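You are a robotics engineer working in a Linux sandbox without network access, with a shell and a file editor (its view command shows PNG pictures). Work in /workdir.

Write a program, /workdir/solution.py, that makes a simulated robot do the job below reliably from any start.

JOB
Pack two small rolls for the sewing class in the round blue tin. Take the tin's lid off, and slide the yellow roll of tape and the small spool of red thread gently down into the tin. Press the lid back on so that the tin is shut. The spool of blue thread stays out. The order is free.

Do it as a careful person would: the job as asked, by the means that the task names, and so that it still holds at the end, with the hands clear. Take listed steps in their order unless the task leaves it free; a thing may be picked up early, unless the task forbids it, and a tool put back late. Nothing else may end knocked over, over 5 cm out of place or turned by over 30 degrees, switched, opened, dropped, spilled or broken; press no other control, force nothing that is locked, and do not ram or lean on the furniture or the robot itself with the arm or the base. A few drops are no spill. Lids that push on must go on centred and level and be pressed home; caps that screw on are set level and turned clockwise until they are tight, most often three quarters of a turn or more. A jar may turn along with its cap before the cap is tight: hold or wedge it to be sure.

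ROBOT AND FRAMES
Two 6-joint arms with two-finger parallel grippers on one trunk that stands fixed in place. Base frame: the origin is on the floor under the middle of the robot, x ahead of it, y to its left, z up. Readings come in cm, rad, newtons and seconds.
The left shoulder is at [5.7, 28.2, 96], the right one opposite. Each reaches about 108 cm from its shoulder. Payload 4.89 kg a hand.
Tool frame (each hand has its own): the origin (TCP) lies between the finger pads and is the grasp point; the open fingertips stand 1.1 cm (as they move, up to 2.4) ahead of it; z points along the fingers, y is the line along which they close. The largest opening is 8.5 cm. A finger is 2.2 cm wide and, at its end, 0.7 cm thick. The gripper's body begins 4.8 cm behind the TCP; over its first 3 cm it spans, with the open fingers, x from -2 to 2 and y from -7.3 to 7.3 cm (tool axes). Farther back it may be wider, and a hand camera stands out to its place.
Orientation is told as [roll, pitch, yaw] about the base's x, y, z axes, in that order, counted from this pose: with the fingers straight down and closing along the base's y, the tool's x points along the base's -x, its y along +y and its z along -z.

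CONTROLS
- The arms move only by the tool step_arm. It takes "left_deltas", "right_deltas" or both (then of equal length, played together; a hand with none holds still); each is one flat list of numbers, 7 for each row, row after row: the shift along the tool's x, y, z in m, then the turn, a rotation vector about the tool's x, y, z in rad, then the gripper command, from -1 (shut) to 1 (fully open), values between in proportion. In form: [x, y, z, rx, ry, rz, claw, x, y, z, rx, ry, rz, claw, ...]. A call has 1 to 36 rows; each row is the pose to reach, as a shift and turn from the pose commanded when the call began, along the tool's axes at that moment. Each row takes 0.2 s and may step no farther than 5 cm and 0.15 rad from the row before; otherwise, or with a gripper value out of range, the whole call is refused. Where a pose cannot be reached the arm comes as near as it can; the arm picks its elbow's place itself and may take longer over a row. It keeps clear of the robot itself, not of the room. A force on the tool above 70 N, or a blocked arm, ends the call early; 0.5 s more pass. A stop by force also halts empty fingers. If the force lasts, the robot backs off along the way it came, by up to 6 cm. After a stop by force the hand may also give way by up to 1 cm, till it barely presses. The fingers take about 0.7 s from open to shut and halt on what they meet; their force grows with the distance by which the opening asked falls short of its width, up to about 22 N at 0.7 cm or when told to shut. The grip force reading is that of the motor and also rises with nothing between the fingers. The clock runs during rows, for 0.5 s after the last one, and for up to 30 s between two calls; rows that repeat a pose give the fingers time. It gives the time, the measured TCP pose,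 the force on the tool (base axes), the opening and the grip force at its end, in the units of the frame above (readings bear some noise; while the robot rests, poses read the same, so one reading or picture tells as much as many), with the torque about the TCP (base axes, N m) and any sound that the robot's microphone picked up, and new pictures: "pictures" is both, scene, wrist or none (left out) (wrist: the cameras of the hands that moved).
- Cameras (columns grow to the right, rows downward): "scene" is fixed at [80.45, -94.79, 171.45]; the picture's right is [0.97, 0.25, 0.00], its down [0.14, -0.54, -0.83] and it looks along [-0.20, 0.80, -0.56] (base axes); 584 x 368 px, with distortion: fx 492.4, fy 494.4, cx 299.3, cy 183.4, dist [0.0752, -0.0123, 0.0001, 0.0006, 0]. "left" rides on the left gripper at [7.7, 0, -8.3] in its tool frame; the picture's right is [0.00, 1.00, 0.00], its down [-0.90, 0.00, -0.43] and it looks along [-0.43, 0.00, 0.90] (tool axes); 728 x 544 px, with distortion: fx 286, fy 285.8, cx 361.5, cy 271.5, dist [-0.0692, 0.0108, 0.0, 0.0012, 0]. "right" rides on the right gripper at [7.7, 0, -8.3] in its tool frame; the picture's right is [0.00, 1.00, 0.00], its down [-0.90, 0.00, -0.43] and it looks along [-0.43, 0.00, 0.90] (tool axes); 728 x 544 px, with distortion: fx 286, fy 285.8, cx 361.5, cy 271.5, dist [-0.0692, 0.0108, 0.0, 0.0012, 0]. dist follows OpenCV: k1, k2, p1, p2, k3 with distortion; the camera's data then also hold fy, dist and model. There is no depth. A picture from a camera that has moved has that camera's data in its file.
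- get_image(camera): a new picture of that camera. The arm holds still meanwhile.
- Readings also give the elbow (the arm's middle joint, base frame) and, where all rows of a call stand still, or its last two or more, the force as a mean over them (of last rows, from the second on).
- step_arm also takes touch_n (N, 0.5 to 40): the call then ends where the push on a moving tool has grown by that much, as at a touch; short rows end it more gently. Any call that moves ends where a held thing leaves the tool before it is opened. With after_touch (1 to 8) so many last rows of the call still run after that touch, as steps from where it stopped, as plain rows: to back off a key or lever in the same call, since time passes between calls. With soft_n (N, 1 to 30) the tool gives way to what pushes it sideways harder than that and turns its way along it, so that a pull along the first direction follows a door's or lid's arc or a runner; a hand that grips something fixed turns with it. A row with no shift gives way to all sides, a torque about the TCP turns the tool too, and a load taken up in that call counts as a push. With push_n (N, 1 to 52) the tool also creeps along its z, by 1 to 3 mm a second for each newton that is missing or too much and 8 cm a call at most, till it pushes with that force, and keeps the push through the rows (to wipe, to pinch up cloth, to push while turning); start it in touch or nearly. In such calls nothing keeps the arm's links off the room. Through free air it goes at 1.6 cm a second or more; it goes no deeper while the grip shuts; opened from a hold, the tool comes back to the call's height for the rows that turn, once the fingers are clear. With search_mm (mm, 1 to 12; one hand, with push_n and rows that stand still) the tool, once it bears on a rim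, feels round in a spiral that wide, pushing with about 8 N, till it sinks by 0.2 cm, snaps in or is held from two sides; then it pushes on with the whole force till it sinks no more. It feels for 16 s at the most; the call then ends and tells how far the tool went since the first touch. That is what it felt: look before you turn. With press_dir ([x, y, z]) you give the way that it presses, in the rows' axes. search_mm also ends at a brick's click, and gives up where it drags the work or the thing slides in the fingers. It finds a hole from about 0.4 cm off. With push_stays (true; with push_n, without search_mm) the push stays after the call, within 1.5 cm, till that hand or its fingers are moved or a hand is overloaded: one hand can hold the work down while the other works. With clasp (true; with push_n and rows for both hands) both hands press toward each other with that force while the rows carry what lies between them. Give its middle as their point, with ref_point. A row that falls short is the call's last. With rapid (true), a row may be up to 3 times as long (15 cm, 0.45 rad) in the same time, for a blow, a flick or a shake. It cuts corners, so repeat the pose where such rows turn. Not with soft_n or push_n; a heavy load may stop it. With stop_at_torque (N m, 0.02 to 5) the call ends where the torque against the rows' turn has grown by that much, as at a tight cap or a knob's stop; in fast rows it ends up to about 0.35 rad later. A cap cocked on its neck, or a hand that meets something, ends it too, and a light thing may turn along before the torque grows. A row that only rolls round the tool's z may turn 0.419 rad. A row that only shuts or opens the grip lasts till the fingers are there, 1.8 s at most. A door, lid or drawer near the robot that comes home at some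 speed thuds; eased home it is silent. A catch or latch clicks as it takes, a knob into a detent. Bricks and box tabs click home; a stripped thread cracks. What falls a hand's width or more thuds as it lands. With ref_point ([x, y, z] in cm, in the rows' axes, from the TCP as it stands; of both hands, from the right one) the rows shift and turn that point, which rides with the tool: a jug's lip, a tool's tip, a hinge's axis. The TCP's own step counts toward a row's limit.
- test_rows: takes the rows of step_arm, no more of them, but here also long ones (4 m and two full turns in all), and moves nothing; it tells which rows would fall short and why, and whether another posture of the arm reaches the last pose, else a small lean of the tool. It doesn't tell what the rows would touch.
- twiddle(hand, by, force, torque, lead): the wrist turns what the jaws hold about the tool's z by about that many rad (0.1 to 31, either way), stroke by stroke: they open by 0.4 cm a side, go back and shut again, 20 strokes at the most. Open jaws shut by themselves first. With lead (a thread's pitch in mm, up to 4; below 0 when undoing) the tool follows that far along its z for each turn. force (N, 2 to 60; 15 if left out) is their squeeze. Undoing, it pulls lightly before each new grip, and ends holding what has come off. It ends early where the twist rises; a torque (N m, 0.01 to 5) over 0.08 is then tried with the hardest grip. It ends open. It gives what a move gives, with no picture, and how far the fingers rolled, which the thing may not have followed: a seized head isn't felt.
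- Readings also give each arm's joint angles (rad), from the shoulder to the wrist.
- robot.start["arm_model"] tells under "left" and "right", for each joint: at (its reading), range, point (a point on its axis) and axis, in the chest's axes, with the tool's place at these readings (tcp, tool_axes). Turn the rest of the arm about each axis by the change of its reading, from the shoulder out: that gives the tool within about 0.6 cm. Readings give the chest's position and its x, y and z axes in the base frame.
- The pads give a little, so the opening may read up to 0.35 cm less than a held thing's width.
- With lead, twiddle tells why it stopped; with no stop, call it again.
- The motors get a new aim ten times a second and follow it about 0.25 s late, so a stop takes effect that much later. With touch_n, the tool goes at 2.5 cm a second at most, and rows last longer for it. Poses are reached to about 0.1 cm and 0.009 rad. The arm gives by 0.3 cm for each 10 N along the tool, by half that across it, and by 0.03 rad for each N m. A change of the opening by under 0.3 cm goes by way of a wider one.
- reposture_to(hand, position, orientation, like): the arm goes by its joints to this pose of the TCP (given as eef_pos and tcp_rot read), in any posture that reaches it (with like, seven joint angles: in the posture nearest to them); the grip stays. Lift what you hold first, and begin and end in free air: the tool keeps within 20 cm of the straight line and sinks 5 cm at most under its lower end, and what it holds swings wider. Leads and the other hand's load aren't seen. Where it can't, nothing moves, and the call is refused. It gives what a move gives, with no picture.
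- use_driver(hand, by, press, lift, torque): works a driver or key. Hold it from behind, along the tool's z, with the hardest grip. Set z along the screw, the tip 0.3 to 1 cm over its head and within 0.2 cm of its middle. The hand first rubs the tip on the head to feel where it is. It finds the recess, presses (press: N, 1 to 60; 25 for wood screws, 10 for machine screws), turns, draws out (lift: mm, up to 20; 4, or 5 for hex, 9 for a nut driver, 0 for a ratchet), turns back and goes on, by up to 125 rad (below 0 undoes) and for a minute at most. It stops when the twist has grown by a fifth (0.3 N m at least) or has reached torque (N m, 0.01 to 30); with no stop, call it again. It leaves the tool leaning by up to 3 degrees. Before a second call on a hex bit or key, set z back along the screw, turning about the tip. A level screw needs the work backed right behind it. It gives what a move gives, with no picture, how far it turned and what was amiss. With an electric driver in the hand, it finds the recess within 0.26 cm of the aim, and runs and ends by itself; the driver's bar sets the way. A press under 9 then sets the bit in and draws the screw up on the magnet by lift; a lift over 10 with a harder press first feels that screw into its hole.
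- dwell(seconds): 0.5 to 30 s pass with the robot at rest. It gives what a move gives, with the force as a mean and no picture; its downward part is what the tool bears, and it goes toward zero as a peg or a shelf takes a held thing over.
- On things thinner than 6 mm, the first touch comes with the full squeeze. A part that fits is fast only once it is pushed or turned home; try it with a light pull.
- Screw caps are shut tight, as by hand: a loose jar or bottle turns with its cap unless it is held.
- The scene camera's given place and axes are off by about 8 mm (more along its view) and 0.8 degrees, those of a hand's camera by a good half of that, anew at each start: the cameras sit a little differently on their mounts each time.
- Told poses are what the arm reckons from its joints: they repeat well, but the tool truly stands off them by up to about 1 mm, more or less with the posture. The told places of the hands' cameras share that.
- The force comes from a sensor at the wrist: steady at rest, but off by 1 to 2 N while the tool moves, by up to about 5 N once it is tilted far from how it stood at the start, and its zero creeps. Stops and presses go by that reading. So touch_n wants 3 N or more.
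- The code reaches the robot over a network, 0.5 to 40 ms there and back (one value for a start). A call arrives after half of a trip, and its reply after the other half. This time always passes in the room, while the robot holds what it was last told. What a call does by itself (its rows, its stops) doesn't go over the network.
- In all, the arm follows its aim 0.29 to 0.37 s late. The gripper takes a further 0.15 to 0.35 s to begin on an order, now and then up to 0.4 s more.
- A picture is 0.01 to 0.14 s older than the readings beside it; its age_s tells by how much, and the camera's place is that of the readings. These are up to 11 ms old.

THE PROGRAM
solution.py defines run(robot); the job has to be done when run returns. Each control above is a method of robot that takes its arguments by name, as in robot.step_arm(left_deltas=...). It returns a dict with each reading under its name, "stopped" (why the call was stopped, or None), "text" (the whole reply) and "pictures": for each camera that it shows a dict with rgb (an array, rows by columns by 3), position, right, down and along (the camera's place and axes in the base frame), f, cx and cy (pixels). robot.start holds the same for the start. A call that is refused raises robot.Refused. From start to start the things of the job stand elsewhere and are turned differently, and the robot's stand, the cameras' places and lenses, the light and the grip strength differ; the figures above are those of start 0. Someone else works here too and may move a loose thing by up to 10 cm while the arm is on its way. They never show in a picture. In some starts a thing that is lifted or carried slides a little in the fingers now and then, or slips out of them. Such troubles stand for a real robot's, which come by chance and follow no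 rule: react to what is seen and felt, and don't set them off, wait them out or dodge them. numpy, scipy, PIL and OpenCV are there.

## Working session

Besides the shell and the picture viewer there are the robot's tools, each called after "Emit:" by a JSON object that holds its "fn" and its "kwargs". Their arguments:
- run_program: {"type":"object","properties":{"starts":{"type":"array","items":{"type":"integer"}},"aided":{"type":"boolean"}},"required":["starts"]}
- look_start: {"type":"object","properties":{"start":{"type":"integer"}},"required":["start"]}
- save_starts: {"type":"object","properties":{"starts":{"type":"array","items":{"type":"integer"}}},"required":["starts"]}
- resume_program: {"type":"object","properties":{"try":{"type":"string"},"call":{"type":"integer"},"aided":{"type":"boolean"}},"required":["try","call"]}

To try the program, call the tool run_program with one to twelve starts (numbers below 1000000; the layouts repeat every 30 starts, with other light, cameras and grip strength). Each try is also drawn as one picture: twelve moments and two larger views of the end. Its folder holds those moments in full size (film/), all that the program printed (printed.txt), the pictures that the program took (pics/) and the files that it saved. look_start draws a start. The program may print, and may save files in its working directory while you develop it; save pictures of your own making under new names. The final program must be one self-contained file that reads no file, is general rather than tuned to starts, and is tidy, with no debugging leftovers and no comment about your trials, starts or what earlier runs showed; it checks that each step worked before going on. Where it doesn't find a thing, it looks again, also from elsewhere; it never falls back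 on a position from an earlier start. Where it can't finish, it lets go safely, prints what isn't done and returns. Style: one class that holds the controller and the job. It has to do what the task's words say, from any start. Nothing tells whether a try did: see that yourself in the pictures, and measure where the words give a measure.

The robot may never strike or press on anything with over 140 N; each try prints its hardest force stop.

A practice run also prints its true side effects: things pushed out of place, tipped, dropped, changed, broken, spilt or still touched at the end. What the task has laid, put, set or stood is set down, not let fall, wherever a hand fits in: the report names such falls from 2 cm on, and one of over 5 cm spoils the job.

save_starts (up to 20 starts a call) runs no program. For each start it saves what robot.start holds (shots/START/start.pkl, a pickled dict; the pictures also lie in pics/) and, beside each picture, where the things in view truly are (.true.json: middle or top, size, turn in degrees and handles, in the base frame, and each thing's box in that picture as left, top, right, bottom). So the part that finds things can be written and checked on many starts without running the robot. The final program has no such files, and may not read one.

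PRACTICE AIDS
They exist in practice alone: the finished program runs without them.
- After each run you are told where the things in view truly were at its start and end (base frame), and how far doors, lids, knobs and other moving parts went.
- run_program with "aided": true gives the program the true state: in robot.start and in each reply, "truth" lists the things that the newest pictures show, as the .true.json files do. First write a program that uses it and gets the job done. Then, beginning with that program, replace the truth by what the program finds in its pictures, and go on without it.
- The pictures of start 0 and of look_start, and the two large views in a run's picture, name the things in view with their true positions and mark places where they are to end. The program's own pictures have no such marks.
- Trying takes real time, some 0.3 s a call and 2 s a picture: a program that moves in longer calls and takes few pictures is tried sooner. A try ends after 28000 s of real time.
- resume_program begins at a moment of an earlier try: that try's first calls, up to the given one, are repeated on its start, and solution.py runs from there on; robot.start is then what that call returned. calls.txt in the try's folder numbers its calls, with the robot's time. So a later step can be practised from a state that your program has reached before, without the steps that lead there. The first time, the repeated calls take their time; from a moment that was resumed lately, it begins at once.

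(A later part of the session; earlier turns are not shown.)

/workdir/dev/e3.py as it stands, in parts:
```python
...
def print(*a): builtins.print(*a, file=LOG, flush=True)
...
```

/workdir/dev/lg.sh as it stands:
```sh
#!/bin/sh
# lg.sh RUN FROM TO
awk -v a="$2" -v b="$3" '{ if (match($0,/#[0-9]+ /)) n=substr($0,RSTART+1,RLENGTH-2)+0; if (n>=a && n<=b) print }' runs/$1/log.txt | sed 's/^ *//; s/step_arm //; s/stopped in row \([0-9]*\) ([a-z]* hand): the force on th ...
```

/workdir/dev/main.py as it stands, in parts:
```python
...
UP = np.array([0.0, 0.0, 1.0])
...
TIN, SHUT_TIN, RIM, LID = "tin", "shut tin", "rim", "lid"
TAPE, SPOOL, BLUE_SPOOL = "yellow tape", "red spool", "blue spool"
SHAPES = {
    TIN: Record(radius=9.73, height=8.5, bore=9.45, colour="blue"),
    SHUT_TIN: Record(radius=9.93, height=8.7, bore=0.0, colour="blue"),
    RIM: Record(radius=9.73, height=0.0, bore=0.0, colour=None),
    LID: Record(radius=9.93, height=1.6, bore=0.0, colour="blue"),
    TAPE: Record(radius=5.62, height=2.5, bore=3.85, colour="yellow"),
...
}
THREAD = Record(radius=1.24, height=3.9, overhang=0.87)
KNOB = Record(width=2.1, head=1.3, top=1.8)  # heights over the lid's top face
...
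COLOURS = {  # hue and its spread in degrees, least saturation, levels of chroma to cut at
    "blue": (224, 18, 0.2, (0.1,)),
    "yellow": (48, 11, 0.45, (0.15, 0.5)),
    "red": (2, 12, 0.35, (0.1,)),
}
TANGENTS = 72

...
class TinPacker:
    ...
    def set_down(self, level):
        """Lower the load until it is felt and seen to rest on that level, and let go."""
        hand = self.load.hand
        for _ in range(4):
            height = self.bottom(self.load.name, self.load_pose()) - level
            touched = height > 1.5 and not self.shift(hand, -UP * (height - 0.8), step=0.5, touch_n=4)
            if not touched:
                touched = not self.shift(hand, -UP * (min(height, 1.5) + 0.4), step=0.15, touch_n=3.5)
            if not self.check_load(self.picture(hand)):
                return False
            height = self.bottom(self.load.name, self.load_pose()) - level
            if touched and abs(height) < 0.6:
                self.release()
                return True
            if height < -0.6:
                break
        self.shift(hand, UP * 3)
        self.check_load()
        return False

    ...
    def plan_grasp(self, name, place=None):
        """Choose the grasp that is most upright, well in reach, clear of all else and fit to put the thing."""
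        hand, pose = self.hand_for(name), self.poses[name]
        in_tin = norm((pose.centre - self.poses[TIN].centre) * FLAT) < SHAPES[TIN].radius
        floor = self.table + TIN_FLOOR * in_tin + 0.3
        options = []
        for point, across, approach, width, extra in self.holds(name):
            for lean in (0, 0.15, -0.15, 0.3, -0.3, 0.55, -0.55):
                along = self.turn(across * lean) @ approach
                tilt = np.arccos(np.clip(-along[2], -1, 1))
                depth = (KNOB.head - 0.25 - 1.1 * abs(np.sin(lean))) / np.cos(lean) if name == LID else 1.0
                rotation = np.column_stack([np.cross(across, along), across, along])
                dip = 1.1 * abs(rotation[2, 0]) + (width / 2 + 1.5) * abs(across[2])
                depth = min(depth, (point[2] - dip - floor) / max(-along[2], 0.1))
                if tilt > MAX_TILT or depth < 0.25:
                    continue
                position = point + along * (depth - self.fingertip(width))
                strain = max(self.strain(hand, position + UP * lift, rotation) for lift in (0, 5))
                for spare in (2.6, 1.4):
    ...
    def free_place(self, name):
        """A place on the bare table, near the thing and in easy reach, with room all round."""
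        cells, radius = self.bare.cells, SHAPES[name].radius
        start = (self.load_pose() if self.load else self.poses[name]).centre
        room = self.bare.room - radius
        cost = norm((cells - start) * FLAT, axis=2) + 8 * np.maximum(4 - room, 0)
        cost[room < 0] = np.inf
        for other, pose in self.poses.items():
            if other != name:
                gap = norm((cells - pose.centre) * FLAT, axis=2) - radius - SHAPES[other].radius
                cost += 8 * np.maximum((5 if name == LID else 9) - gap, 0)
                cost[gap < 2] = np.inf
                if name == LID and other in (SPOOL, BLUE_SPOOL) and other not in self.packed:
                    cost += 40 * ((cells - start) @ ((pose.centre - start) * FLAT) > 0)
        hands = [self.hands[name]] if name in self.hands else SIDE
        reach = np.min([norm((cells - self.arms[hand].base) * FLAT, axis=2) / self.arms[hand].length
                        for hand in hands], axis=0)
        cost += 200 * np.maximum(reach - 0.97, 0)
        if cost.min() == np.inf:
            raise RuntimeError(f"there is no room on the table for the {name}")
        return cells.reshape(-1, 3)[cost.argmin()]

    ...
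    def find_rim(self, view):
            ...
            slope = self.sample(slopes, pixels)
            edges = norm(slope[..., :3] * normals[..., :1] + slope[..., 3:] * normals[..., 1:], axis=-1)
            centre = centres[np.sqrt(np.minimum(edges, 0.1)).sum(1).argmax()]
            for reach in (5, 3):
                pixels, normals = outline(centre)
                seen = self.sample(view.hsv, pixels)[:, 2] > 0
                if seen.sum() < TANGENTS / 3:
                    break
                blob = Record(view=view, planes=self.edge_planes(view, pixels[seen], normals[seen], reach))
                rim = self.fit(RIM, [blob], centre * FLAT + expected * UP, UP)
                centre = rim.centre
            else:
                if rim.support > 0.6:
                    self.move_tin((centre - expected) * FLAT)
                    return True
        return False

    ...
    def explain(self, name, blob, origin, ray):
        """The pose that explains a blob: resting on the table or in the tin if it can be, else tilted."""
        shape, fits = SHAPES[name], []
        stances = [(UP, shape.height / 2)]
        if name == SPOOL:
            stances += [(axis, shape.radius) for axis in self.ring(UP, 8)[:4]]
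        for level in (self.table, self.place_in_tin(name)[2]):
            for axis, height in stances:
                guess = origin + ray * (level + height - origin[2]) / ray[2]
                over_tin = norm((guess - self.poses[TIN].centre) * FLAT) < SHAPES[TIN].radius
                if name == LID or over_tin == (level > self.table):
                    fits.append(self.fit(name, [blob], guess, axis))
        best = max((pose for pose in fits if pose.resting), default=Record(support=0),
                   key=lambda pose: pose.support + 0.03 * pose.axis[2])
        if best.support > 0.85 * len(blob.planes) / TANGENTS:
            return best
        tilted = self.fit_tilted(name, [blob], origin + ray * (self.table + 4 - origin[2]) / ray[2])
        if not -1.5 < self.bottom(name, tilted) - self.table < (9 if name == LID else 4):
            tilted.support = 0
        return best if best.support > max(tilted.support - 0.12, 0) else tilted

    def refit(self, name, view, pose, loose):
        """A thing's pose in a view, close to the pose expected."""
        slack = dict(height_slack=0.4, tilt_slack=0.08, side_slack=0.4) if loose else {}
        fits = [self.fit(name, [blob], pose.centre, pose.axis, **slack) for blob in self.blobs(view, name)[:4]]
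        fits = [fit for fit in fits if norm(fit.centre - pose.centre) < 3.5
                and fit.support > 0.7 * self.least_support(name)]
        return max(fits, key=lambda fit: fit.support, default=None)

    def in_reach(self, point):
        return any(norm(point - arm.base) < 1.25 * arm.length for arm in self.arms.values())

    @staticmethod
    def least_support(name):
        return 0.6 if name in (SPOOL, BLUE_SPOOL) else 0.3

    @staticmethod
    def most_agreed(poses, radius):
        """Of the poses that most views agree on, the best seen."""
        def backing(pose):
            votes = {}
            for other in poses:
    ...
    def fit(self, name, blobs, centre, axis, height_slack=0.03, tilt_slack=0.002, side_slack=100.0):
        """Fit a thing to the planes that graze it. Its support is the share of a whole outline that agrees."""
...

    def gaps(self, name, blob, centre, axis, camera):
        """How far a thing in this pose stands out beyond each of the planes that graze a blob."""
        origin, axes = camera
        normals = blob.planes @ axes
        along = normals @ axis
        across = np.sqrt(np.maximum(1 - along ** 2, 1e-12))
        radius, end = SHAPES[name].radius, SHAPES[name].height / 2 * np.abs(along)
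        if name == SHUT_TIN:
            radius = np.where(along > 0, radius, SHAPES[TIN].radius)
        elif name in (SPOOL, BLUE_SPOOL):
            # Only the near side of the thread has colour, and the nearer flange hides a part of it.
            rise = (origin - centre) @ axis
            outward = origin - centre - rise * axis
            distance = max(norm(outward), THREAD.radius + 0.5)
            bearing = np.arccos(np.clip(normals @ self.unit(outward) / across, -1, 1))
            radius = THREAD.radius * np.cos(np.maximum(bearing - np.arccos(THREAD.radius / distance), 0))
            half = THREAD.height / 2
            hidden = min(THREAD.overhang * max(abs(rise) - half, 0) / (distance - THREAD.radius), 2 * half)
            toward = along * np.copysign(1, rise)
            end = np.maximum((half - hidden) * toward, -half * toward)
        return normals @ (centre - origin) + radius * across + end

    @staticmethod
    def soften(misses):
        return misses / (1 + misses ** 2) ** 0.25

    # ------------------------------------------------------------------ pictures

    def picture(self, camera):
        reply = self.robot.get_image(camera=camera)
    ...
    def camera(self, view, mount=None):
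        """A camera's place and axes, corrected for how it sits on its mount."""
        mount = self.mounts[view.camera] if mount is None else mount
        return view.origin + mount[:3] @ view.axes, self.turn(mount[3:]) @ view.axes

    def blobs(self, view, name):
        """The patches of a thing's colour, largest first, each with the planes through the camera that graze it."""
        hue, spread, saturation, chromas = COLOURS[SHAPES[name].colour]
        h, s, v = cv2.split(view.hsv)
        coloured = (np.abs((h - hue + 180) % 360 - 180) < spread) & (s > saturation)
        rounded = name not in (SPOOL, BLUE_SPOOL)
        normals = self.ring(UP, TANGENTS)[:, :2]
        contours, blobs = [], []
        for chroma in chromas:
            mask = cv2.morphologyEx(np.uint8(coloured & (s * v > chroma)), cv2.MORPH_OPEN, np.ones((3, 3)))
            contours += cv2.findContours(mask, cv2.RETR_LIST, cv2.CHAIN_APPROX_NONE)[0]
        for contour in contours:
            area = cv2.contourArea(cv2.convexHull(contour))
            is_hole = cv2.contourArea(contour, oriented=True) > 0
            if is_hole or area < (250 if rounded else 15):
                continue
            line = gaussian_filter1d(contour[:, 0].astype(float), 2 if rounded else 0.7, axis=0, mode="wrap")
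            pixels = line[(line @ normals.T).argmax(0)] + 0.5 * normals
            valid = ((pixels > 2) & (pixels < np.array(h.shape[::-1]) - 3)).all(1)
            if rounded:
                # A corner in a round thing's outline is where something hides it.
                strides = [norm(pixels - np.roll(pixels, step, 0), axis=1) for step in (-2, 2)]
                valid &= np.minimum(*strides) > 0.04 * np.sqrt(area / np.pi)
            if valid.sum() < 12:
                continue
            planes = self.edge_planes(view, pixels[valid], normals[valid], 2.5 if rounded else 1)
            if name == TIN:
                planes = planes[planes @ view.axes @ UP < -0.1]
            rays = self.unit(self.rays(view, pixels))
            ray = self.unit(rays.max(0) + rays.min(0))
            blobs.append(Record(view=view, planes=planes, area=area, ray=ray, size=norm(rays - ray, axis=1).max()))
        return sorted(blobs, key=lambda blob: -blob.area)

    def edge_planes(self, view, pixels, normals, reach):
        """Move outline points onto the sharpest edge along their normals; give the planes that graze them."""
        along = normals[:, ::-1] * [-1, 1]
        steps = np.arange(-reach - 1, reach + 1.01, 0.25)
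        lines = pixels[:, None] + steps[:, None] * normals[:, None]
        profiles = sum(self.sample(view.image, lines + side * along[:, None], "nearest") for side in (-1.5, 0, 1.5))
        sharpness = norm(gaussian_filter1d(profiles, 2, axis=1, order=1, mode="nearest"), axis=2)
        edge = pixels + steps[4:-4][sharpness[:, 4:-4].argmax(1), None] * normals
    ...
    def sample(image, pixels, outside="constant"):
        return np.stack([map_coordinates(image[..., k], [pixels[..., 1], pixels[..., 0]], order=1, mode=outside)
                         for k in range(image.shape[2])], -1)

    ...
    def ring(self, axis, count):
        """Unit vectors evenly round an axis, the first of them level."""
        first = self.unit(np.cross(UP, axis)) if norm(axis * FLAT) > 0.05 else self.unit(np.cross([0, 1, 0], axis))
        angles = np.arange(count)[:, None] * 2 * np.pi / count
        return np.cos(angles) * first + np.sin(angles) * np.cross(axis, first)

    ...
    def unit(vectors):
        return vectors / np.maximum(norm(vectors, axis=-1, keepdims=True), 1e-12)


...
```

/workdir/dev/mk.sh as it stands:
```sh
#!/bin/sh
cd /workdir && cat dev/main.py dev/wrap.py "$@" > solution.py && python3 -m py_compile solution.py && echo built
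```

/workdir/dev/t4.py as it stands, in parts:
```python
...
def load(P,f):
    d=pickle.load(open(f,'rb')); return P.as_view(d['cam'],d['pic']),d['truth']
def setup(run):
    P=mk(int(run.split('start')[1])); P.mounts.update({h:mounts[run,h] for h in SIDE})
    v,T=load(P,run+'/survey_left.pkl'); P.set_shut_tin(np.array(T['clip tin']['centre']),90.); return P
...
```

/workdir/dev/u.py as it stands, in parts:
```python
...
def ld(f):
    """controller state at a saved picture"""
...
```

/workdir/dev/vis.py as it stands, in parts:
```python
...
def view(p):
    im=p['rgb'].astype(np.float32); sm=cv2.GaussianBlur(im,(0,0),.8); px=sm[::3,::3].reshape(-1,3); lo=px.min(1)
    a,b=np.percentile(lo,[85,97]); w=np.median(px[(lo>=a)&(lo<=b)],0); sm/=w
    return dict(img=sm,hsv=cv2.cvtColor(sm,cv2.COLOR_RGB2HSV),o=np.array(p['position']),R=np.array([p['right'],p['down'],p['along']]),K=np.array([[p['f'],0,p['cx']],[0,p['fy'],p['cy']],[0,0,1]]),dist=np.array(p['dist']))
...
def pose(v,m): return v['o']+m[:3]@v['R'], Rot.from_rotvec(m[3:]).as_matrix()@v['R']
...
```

View /workdir/pics/a.png

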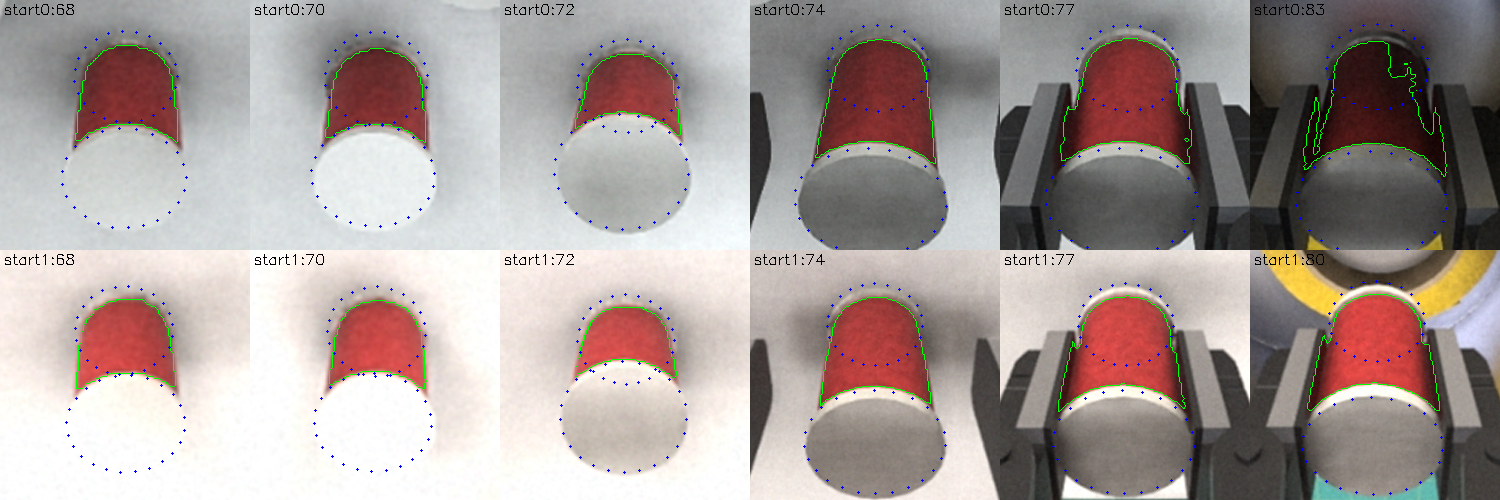

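```bash
cd /workdir && python3 - <<'EOF'
s=open('dev/main.py').read()
a=s.index("    def gaps(self, name, blob, centre, axis, camera):"); b=s.index("    @staticmethod\n    def soften")
s=s[:a]+'''    def gaps(self, name, blob, centre, axis, camera):
        """How far a thing in this pose stands out beyond each of the planes that graze a blob."""
        origin, axes = camera
        if name in SPOOLS:
            return self.thread_gaps(blob.outline @ axes, origin - centre, axis)
        normals = blob.outline @ axes
        along = normals @ axis
        across = np.sqrt(np.maximum(1 - along ** 2, 1e-12))
        radius = SHAPES[name].radius
        if name == SHUT_TIN:
            radius = np.where(along > 0, radius, SHAPES[TIN].radius)
        return normals @ (centre - origin) + radius * across + SHAPES[name].height / 2 * np.abs(along)

    @staticmethod
    def thread_gaps(rays, eye, axis):
        """How far rays from the eye pass outside that part of a spool's thread which its flanges leave in view."""
        axis = axis * np.copysign(1, eye @ axis)
        along = rays @ axis
        across = np.sqrt(np.maximum(1 - along ** 2, 1e-6))
        heading = (rays - along[:, None] * axis) / across[:, None]
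        aside = np.abs(heading @ np.cross(axis, eye))
        gaps = [aside - THREAD.radius]
        for end, radius in ((1, SHAPES[SPOOL].radius), (-1, THREAD.radius)):
            chord = np.sqrt(np.maximum(radius ** 2 - aside ** 2, 0.1))
            beyond = across * (end * eye @ axis - THREAD.height / 2) - end * along * (heading @ eye + chord)
            gaps.append(beyond / np.hypot(1, along * np.minimum(aside, radius) / chord))
        return np.max(gaps, axis=0)

'''+s[b:]
a=s.index("    def blobs(self, view, name):"); b=s.index("    @staticmethod\n    def sample")
s=s[:a]+'''    def blobs(self, view, name):
        """The patches of a thing's colour, largest first."""
        hue, spread, saturation, chromas = COLOURS[SHAPES[name].colour]
        h, s, v = cv2.split(view.hsv)
        coloured = (np.abs((h - hue + 180) % 360 - 180) < spread) & (s > saturation)
        contours, blobs = [], []
        for chroma in chromas:
            mask = cv2.morphologyEx(np.uint8(coloured & (s * v > chroma)), cv2.MORPH_OPEN, np.ones((3, 3)))
            contours += cv2.findContours(mask, cv2.RETR_LIST, cv2.CHAIN_APPROX_NONE)[0]
        for contour in contours:
            area = cv2.contourArea(cv2.convexHull(contour))
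            is_hole = cv2.contourArea(contour, oriented=True) > 0
            if is_hole or area < (15 if name in SPOOLS else 250):
                continue
            line = contour[:, 0].astype(float)
            outline = self.outline_rays(view, line) if name in SPOOLS else self.outline_planes(view, line, area)
            if name == TIN:
                outline = outline[outline @ view.axes @ UP < -0.1]
            if len(outline) >= 12:
                rays = self.unit(self.rays(view, line))
                ray = self.unit(rays.max(0) + rays.min(0))
                blobs.append(Record(view=view, outline=outline, area=area, ray=ray, size=norm(rays - ray, axis=1).max()))
        return sorted(blobs, key=lambda blob: -blob.area)

    def outline_rays(self, view, line):
        """Rays through points evenly round a patch."""
        picks = np.linspace(0, len(line), OUTLINE, endpoint=False).astype(int)
        pixels, along = (gaussian_filter1d(line, sigma, axis=0, order=order, mode="wrap")[picks]
                         for sigma, order in ((0.7, 0), (2, 1)))
        normals = self.unit(along[:, ::-1] * [-1, 1])
        return self.unit(self.rays(view, self.onto_edge(view, pixels, normals, 1.5)))

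    def outline_planes(self, view, line, area):
        """Planes that graze a round patch, but not at its corners, where something hides it."""
        normals = self.ring(UP, OUTLINE)[:, :2]
        line = gaussian_filter1d(line, 2, axis=0, mode="wrap")
        pixels = line[(line @ normals.T).argmax(0)] + 0.5 * normals
        strides = [norm(pixels - np.roll(pixels, step, 0), axis=1) for step in (-2, 2)]
        valid = np.minimum(*strides) > 0.04 * np.sqrt(area / np.pi)
        valid &= ((pixels > 2) & (pixels < np.array(view.image.shape[1::-1]) - 3)).all(1)
        return self.edge_planes(view, pixels, normals, 2.5)[valid]

    def edge_planes(self, view, pixels, normals, reach):
        edge, along = self.onto_edge(view, pixels, normals, reach), normals[:, ::-1] * [-1, 1]
        return self.unit(np.cross(self.rays(view, edge + along), self.rays(view, edge - along)))

    def onto_edge(self, view, pixels, normals, reach):
        """Move points along their normals onto the sharpest edge within reach."""
        along = normals[:, ::-1] * [-1, 1]
        steps = np.arange(-reach - 1, reach + 1.01, 0.25)
        lines = pixels[:, None] + steps[:, None] * normals[:, None]
        profiles = sum(self.sample(view.image, lines + side * along[:, None], "nearest") for side in (-1.5, 0, 1.5))
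        sharpness = norm(gaussian_filter1d(profiles, 2, axis=1, order=1, mode="nearest"), axis=2)
        return pixels + steps[4:-4][sharpness[:, 4:-4].argmax(1), None] * normals

'''+s[b:]
s=s.replace("TANGENTS = 72","OUTLINE = 72  # points round an outline").replace("TANGENTS","OUTLINE").replace("len(blob.planes)","len(blob.outline)").replace("Record(view=view, planes=","Record(view=view, outline=")
s=s.replace('''"red spool", "blue spool"
''','''"red spool", "blue spool"
SPOOLS = (SPOOL, BLUE_SPOOL)
''',1).replace("other in (SPOOL, BLUE_SPOOL)","other in SPOOLS").replace("name in (SPOOL, BLUE_SPOOL)","name in SPOOLS")
s=s.replace("THREAD = Record(radius=1.24, height=3.9, overhang=0.87)","THREAD = Record(radius=1.25, height=4.0)")
open('dev/main.py','w').write(s)
EOF
cat > dev/t6.py <<'EOF'
from u import *
import t4
D=[]
for run in sorted(glob.glob('runs/005*')):
    P=t4.setup(run)
    for f in ['spool0','spool1','survey_left','spoolin','spoolheld0','spoolheld1','cal_left1']:
        v,T=t4.load(P,f'{run}/{f}.pkl'); c=np.array(T['red thread spool']['centre']); cam=P.camera(v)
        B=P.blobs(v,SPOOL)
        if B: D.append((P,min(B,key=lambda b:np.abs(P.gaps(SPOOL,b,c,UP,cam)).mean()),c,cam,f))
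for f in [f'007_start0:{n}' for n in (68,70,72,74,77,83)]+[f'007_start1:{n}' for n in (68,70,72,74,77,80)]:
    P,v,T,rgb=ld(f); c=np.array(T[SPOOL]['centre']); cam=P.camera(v)
    D.append((P,P.blobs(v,SPOOL)[0],c,cam,f[:10]))
def res(x):
    THREAD.radius,THREAD.height=x
    return np.concatenate([P.gaps(SPOOL,b,c,UP,cam) for P,b,c,cam,f in D if 'held' not in f])
s=least_squares(res,[1.25,4],loss='cauchy',f_scale=.1); print('thread',s.x); S={}
for P,b,c,cam,f in D:
    p=P.fit(SPOOL,[b],c+[.3,.3,0],UP); q=P.fit(SPOOL,[b],c,UP,height_slack=0.4, tilt_slack=0.08, side_slack=0.4)
    S.setdefault(f,[]).append([norm(p.centre-c),p.support,norm(q.centre-c),np.degrees(np.arccos(q.axis[2]))])
for f,v in S.items(): print(f,*np.array(v).T,sep='\n   ')
EOF
python3 dev/t6.py
```

```text
thread [1.23 4.13]
spool0
   [0.04 0.03 0.06 0.08 0.07 0.11 0.04 0.08 0.03 0.07]
   [0.98 0.99 0.98 0.97 0.99 0.99 0.98 0.97 0.98 0.97]
   [0.04 0.04 0.06 0.08 0.07 0.13 0.09 0.13 0.05 0.16]
   [0.26 0.14 0.31 0.67 0.45 0.25 0.35 0.26 0.3  0.8 ]
spool1
   [0.1  0.05 0.06 0.1  0.04 0.1  0.05 0.11 0.05 0.14]
   [0.96 0.97 0.96 0.94 0.97 0.96 0.96 0.97 0.97 0.96]
   [0.42 0.35 0.37 0.44 0.3  0.48 0.36 0.28 0.36 0.45]
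   [0.72 0.19 0.45 0.36 0.11 0.72 0.45 0.43 0.42 0.16]
survey_left
   [0.21 0.07 0.03 0.1  0.07 0.11 0.32 0.18 0.08 0.18]
   [0.97 0.98 0.98 0.97 0.99 0.98 0.98 0.98 0.98 0.97]
   [0.22 0.14 0.08 0.11 0.09 0.15 0.32 0.17 0.13 0.21]
   [1.37 0.61 0.26 0.99 0.48 0.8  1.05 1.44 0.78 1.09]
spoolin
   [0.1  0.13 0.09 0.14 0.08 0.06 0.12 0.11 0.08 0.1 ]
   [0.94 0.84 0.77 0.8  0.79 0.78 0.71 0.8  0.81 0.89]
   [0.29 0.25 0.2  0.18 0.2  0.35 0.52 0.24 0.23 0.25]
   [1.24 1.88 2.87 0.8  3.02 2.62 8.49 2.15 2.71 1.07]
spoolheld0
   [0.11 0.07 0.08 0.08 0.03 0.13 0.04 0.07 0.06 0.12]
   [0.86 0.7  0.9  0.87 0.69 0.85 0.85 0.8  0.84 0.74]
   [0.3  0.67 0.27 0.33 0.71 0.39 0.16 0.06 0.34 0.7 ]
   [0.83 0.78 1.08 0.18 1.22 1.25 0.1  0.93 0.45 1.08]
spoolheld1
   [0.14 0.13 0.02 0.11 0.11 0.11 0.03 0.03 0.04 0.21]
   [0.77 0.8  0.87 0.85 0.79 0.81 0.74 0.79 0.78 0.84]
   [0.31 0.34 0.04 0.28 0.32 0.34 0.73 0.14 0.35 0.4 ]
   [0.28 0.59 0.48 0.39 0.25 0.88 1.69 0.3  0.81 0.86]
cal_left1
   [0.32 0.09 0.16 0.11 0.17 0.17 0.23 0.07 0.04 0.32]
   [0.97 0.98 0.98 0.97 0.86 0.86 0.98 0.94 0.98 0.77]
   [0.35 0.19 0.18 0.24 0.19 0.14 0.24 0.17 0.14 0.02]
   [ 1.7   0.43  1.54  0.47  5.29  4.43  0.47  1.57  0.48 13.06]
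007_start0
   [131.63   0.12   0.1    0.08   0.08   0.07]
   [0.05 0.95 0.95 0.9  0.75 0.44]
   [0.02 0.49 0.42 0.44 0.58 0.21]
   [0.5  0.88 0.32 1.94 2.04 4.67]
007_start1
   [84.75  0.08  0.04  0.07  0.03  0.09]
   [0.05 0.97 0.94 0.92 0.77 0.57]
   [0.02 0.36 0.46 0.43 0.54 1.35]
   [0.91 0.35 0.24 1.41 1.42 5.61]
```

```bash
cd /workdir && sed -i 's/"red": (2, 12, 0.35, (0.1,))/"red": (2, 12, 0.35, (0.08, 0.25))/' dev/main.py && python3 - <<'EOF'
s=open('dev/t6.py').read()
s=s.replace("D.append((P,P.blobs(v,SPOOL)[0],c,cam,f[:10]))","D.append((P,min(P.blobs(v,SPOOL),key=lambda b:np.abs(P.gaps(SPOOL,b,c,UP,cam)).mean()),c,cam,f[:10]))")
s=s.replace("THREAD.radius,THREAD.height=x","THREAD.radius,THREAD.height,SHAPES[SPOOL].radius=x").replace("[1.25,4]","[1.25,4,1.4]")
s=s.replace("norm(q.centre-c),np","(q.centre-c)[2],q.support,np")
open('dev/t6.py','w').write(s)
EOF
python3 dev/t6.py
```

```text
thread [1.25 3.85 1.3 ]
spool0
   [0.08 0.03 0.03 0.04 0.1  0.13 0.02 0.05 0.06 0.07]
   [0.96 0.97 0.96 0.97 0.98 0.98 0.98 0.96 0.98 0.97]
   [ 0.   -0.02 -0.01 -0.05 -0.02 -0.01  0.05  0.07 -0.01  0.09]
   [0.98 0.99 0.97 0.97 0.99 0.99 0.98 0.97 0.98 0.98]
   [1.09 0.73 0.71 0.11 0.5  0.42 0.55 0.55 0.34 0.97]
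spool1
   [0.12 0.03 0.03 0.07 0.05 0.12 0.04 0.08 0.02 0.16]
   [0.95 0.98 0.98 0.97 0.98 0.98 0.98 0.98 0.99 0.99]
   [0.06 0.16 0.22 0.28 0.14 0.25 0.2  0.11 0.18 0.11]
   [0.97 0.99 0.98 0.98 0.98 0.99 0.99 0.98 0.99 0.99]
   [1.06 0.35 0.61 0.46 0.31 0.73 0.52 0.47 0.42 0.32]
survey_left
   [0.2  0.03 0.03 0.07 0.1  0.08 0.27 0.16 0.12 0.14]
   [0.98 0.98 0.97 0.98 0.98 0.99 0.98 0.99 0.99 0.99]
   [ 0.05 -0.01  0.01  0.05 -0.01  0.06  0.03  0.   -0.01  0.15]
   [0.99 0.98 0.98 0.98 0.99 0.99 0.99 0.99 0.99 0.99]
   [0.26 0.49 1.51 0.76 0.55 0.79 0.68 0.38 0.31 0.04]
spoolin
   [0.08 0.07 0.07 0.11 0.09 0.07 0.11 0.1  0.07 0.08]
   [0.98 0.95 0.85 0.85 0.89 0.9  0.79 0.97 0.97 0.96]
   [0.11 0.14 0.07 0.11 0.07 0.16 0.42 0.14 0.04 0.18]
   [0.98 0.96 0.87 0.86 0.93 0.9  0.77 0.97 0.98 0.97]
   [0.38 0.93 1.58 0.6  2.11 0.08 6.58 0.88 0.69 0.87]
spoolheld0
   [0.15 0.04 0.05 0.04 0.02 0.12 0.02 0.07 0.09 0.13]
   [0.78 0.8  0.94 0.79 0.85 0.93 0.84 0.81 0.83 0.75]
   [ 0.42  0.02  0.2   0.41  0.03  0.23  0.03  0.07  0.13 -0.12]
   [0.9  0.85 0.95 0.88 0.89 0.95 0.88 0.81 0.91 0.82]
   [0.4  1.47 0.39 0.65 1.14 0.24 1.24 0.11 1.51 2.2 ]
spoolheld1
   [0.15 0.11 0.05 0.11 0.12 0.12 0.03 0.04 0.03 0.21]
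   [0.68 0.73 0.88 0.87 0.77 0.84 0.73 0.89 0.72 0.72]
   [-0.8  -0.42  0.04  0.02 -0.56  0.12  0.49 -0.13 -0.33 -0.56]
   [0.85 0.82 0.9  0.89 0.87 0.86 0.88 0.91 0.81 0.79]
   [4.53 2.85 0.81 0.88 3.11 0.37 0.83 1.15 3.12 2.61]
cal_left1
   [0.31 0.07 0.12 0.09 0.18 0.1  0.25 0.09 0.01 0.15]
   [0.99 0.98 0.99 0.98 0.91 0.89 0.99 0.95 0.98 0.77]
   [ 0.09  0.09  0.11  0.14 -0.    0.04 -0.03  0.05  0.05 -0.08]
   [0.99 0.98 0.99 0.99 0.94 0.9  0.99 0.96 0.99 0.88]
   [ 0.1   0.59  0.69  0.98  3.73  3.05  0.12  0.87  1.22 11.87]
007_start0
   [0.06 0.09 0.07 0.07 0.1  0.08]
   [0.97 0.97 0.97 0.94 0.68 0.5 ]
   [ 0.26  0.31  0.21  0.21 -0.57  0.64]
   [0.99 0.99 0.98 0.98 0.77 0.56]
   [0.3  0.37 0.26 0.39 3.43 3.92]
007_start1
   [0.02 0.06 0.01 0.05 0.06 0.06]
   [0.97 0.98 0.97 0.95 0.84 0.85]
   [ 0.22  0.17  0.25  0.22 -0.38 -0.27]
   [0.98 0.99 0.98 0.98 0.91 0.9 ]
   [0.17 0.12 0.42 0.16 2.52 0.73]
```

```bash
cd /workdir && python3 - <<'EOF'
s=open('dev/main.py').read()
a=s.index("    @staticmethod\n    def thread_gaps"); b=s.index("    @staticmethod\n    def soften")
s=s[:a]+'''    @staticmethod
    def thread_gaps(rays, eye, axis):
        """How far rays from the eye pass outside a spool's thread, of which the white ends leave only the side in view."""
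        along = rays @ axis
        across = np.sqrt(np.maximum(1 - along ** 2, 1e-6))
        heading = (rays - along[:, None] * axis) / across[:, None]
        aside = np.abs(heading @ np.cross(axis, eye))
        chord = np.sqrt(np.maximum(THREAD.radius ** 2 - aside ** 2, 0.1))
        beyond = np.abs(across * (eye @ axis) - along * (heading @ eye + chord)) - THREAD.height / 2
        return np.maximum(aside - THREAD.radius, beyond / np.hypot(1, along * np.minimum(aside, THREAD.radius) / chord))

'''+s[b:]
s=s.replace("THREAD = Record(radius=1.25, height=4.0)","THREAD = Record(radius=1.26, height=3.75)")
a=s.index("    def refit("); b=s.index("    def in_reach")
s=s[:a]+'''    def refit(self, name, view, pose, loose):
        """A thing's pose in a view, close to the pose expected; a loose thing may also have risen or tilted."""
        best = Record(merit=0.7 * self.least_support(name), blobs=None)
        for blob in self.blobs(view, name)[:6]:
            for is_free in {loose, loose and name != SPOOL}:
                slack = dict(height_slack=0.4, tilt_slack=0.08) if is_free else {}
                fit = self.fit(name, [blob], pose.centre, pose.axis, side_slack=0.4 if loose else 5, **slack)
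                fit.merit = fit.support - 0.22 * (is_free and name == SPOOL)
                if norm(fit.centre - pose.centre) < 3.5 and fit.merit > best.merit:
                    best = fit
        return best if best.blobs else None

'''+s[b:]
s=s.replace("if touched and abs(height) < 0.6:","if touched and abs(height) < 0.9:").replace("if height < -0.6:","if height < -0.9:")
open('dev/main.py','w').write(s)
s=open('dev/t6.py').read()
s=s.replace("THREAD.radius,THREAD.height,SHAPES[SPOOL].radius=x","THREAD.radius,THREAD.height=x").replace("[1.25,4,1.4]","[1.25,4]").replace("print(f,*np.array(v).T,sep='\\n   ')","print(f,np.array(v).min(0),np.array(v).max(0))")
open('dev/t6.py','w').write(s)
EOF
python3 dev/t6.py; dev/mk.sh; dev/lg.sh 007_start4 94 130
```

```text
thread [1.24 1.52]
spool0 [ 0.19  0.58 -0.07  0.71  8.96] [ 0.31  0.63  0.17  0.84 12.57]
spool1 [ 0.03  0.73 -0.13  0.78  0.47] [0.22 0.95 0.06 0.96 5.  ]
survey_left [ 0.03  0.71 -0.3   0.72  0.25] [0.73 0.94 0.21 0.95 3.63]
spoolin [ 0.06  0.78 -0.13  0.79  0.83] [0.13 0.97 0.31 0.98 2.88]
spoolheld0 [0.13 0.44 0.61 0.54 0.22] [0.5  0.63 1.6  0.7  2.76]
spoolheld1 [0.15 0.49 0.32 0.56 2.12] [0.47 0.62 1.47 0.72 5.81]
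cal_left1 [ 0.08  0.69 -0.42  0.69  1.29] [1.18 0.87 0.43 0.91 5.55]
007_start0 [0.03 0.3  0.15 0.53 1.24] [0.23 0.93 1.63 0.94 4.24]
007_start1 [0.02 0.38 0.1  0.62 1.16] [0.47 0.86 1.73 0.87 4.23]
built
#94 r 19 t 149.6 [79.09, -46.11, 102.32] [ 0. 0. -0.06] F [0.7, 1.1, 0.6] w 8.51 
#95 pic right 
spot(lid) -> [ 77.15 -45.98 90.57] tilt 0.0 sup 0.98 rest True ERR [-0.05 0.12 -1.13] truetilt 0
locate(lid) -> [ 77.15 -45.98 90.57] tilt 0.0 sup 0.98 rest True ERR [-0.05 0.12 -1.13] truetilt 0
pick(lid)
plan_grasp(lid) -> [ 76.93 -45.92 94.19] z [ 0.14 -0.04 -0.99] y [ 0.26 0.97 -0. ] cost 0.68
#96 r 4 t 151.2 [76.21, -45.75, 99.63] [-0. -0.15 -0.26] F [0.1, 0.1, 0.2] w 4.74 
#97 pic right 
refit(lid) -> [ 77.2 -45.99 90.53] tilt 0.1 sup 0.94 rest True ERR [ 0. 0.11 -1.17] truetilt 0
#98 r 13 t 154.5 [77.0, -45.88, 94.17] [-0. -0.15 -0.26] F [0.4, 0.2, 0.5] w 4.74 
#99 pic right 
refit(lid) -> [ 77.24 -46. 90.51] tilt 0.1 sup 0.95 rest True ERR [ 0.04 0.1 -1.19] truetilt 0
#100 r 2 t 156.3 [76.94, -45.92, 94.4] [ 0. -0.15 -0.26] F [-0.5, -0.2, 5.3] w 2.11 
TRUE lid [77.2, -46.0, 91.7] 0
#101 r 5 t 158.0 [76.98, -45.92, 96.58] [ 0. -0.15 -0.26] F [0.4, -0.2, -1.4] w 2.11 
TRUE lid [77.2, -46.0, 93.9] 0
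#102 pic right 
refit(lid) -> [ 77.28 -45.88 92.7 ] tilt 0.1 sup 0.80 rest False ERR [ 0.08 0.12 -1.2 ] truetilt 0
pick(lid) -> True
press_lid_on()
#103 pic left 
track_tin(left) -> 0.02
tin ERR [ 0.02 0.12 -0.15]
carry(None, 4.20)
#104 r 23 t 163.4 [77.74, 5.04, 105.79] [ 0. -0.14 -0. ] F [0.5, 0.3, -1.2] w 2.07 
TRUE lid [78.0, 5.0, 103.1] 0
carry() -> True
#105 pic left 
track_tin(left) -> 0.01
tin ERR [ 0.02 0.12 -0.15]
#106 pic right 
refit(lid) -> [ 78.02 5.13 101.89] tilt 0.4 sup 0.80 rest False ERR [ 0.02 0.13 -1.21] truetilt 0
#107 r 5 t 165.2 [77.72, 5.03, 104.21] [-0. -0.15 0. ] F [0.4, -0.2, -0.4] w 2.07 
TRUE lid [78.0, 5.0, 101.5] 0
#108 pic right 
refit(lid) -> [ 78.06 5.09 100.34] tilt 0.4 sup 0.80 rest False ERR [ 0.06 0.09 -1.16] truetilt 0
#109 r 3 t 166.6 [77.73, 5.11, 103.47] [ 0. -0.14 -0. ] F [0.4, 0.3, -1.3] w 2.07 
TRUE lid [77.9, 5.1, 100.7] 0
#110 r 24 t 170.7 [77.74, 5.05, 101.52] [ 0. -0.14 -0. ] F [-0.1, -0.1, -1.3] w 2.07 stopped in row 18 (right hand): the force on the tool changed by as mu snap 
TRUE lid [78.0, 5.0, 98.8] 0
#111 pic right 
refit(lid) -> [78.03 5.12 97.6 ] tilt 0.2 sup 0.77 rest False ERR [ 0.03 0.12 -1.2 ] truetilt 0
#112 r 11 t 173.8 [77.73, 5.06, 101.52] [ 0. -0.15 -0. ] F [-2.0, -1.4, 0.3] w 2.07 stopped in row 11 (right hand): the force on the tool changed by as mu 
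#113 pic right 
refit(lid) -> [78.04 5.13 97.64] tilt 0.4 sup 0.80 rest False ERR [ 0.04 0.13 -1.16] truetilt 0
release()
#114 r 2 t 175.8 [77.75, 5.05, 101.41] [ 0. -0.15 -0. ] F [0.0, 0.3, 0.9] w 3.55 
#115 r 4 t 177.2 [77.25, 5.04, 104.93] [ 0. -0.15 -0. ] F [0.6, -0.2, -0.3] w 3.55 
press_lid_on() -> True
locate(lid)
#116 r 8 t 179.6 [77.59, 4.89, 109.71] [ 0. -0.21 0.58] F [0.4, -0.1, 0.0] w 8.51 
#117 pic right 
spot(lid) -> [77.98 5.11 97.66] tilt 0.0 sup 0.94 rest True ERR [-0.02 0.11 -1.14] truetilt 0
locate(lid) -> [77.98 5.11 97.66] tilt 0.0 sup 0.94 rest True ERR [-0.02 0.11 -1.14] truetilt 0
let_go_safely()
#118 r 14 t 183.1 [64.01, -28.92, 116.09] [ 0.01 -0.4 0.7 ] F [-0.9, 0.2, -0.1] w 8.51 
```

```bash
cd /workdir && python3 - <<'EOF'
s=open('dev/main.py').read()
s=s.replace("(heading @ eye + chord)) - THREAD.height / 2","(heading @ eye + chord)) - across * THREAD.height / 2")
s=s.replace("KNOB.head - 0.25 - 1.1","KNOB.head - 0.4 - 1.1").replace("TIN_FLOOR * in_tin + 0.3","TIN_FLOOR * in_tin + 0.45")
open('dev/main.py','w').write(s)
EOF
python3 dev/t6.py; dev/mk.sh
```

```text
thread [1.27 3.73]
spool0 [ 0.03  0.93 -0.07  0.96  0.48] [0.13 0.97 0.06 0.99 1.48]
spool1 [ 0.02  0.93 -0.04  0.97  0.41] [0.17 0.99 0.19 0.99 1.16]
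survey_left [ 0.02  0.97 -0.05  0.98  0.28] [0.27 0.99 0.11 0.99 2.05]
spoolin [ 0.07  0.79 -0.02  0.78  0.1 ] [0.11 0.98 0.39 0.98 6.98]
spoolheld0 [ 0.02  0.72 -0.23  0.81  0.22] [0.15 0.94 0.32 0.95 2.78]
spoolheld1 [ 0.04  0.64 -0.86  0.77  1.1 ] [0.21 0.87 0.4  0.9  5.14]
cal_left1 [ 0.    0.78 -0.11  0.89  0.13] [ 0.3   0.99  0.08  0.99 11.47]
007_start0 [ 0.06  0.51 -0.67  0.57  0.15] [0.09 0.98 0.7  0.99 4.42]
007_start1 [ 0.01  0.79 -0.48  0.89  0.29] [0.06 0.98 0.14 0.98 3.36]
built
```

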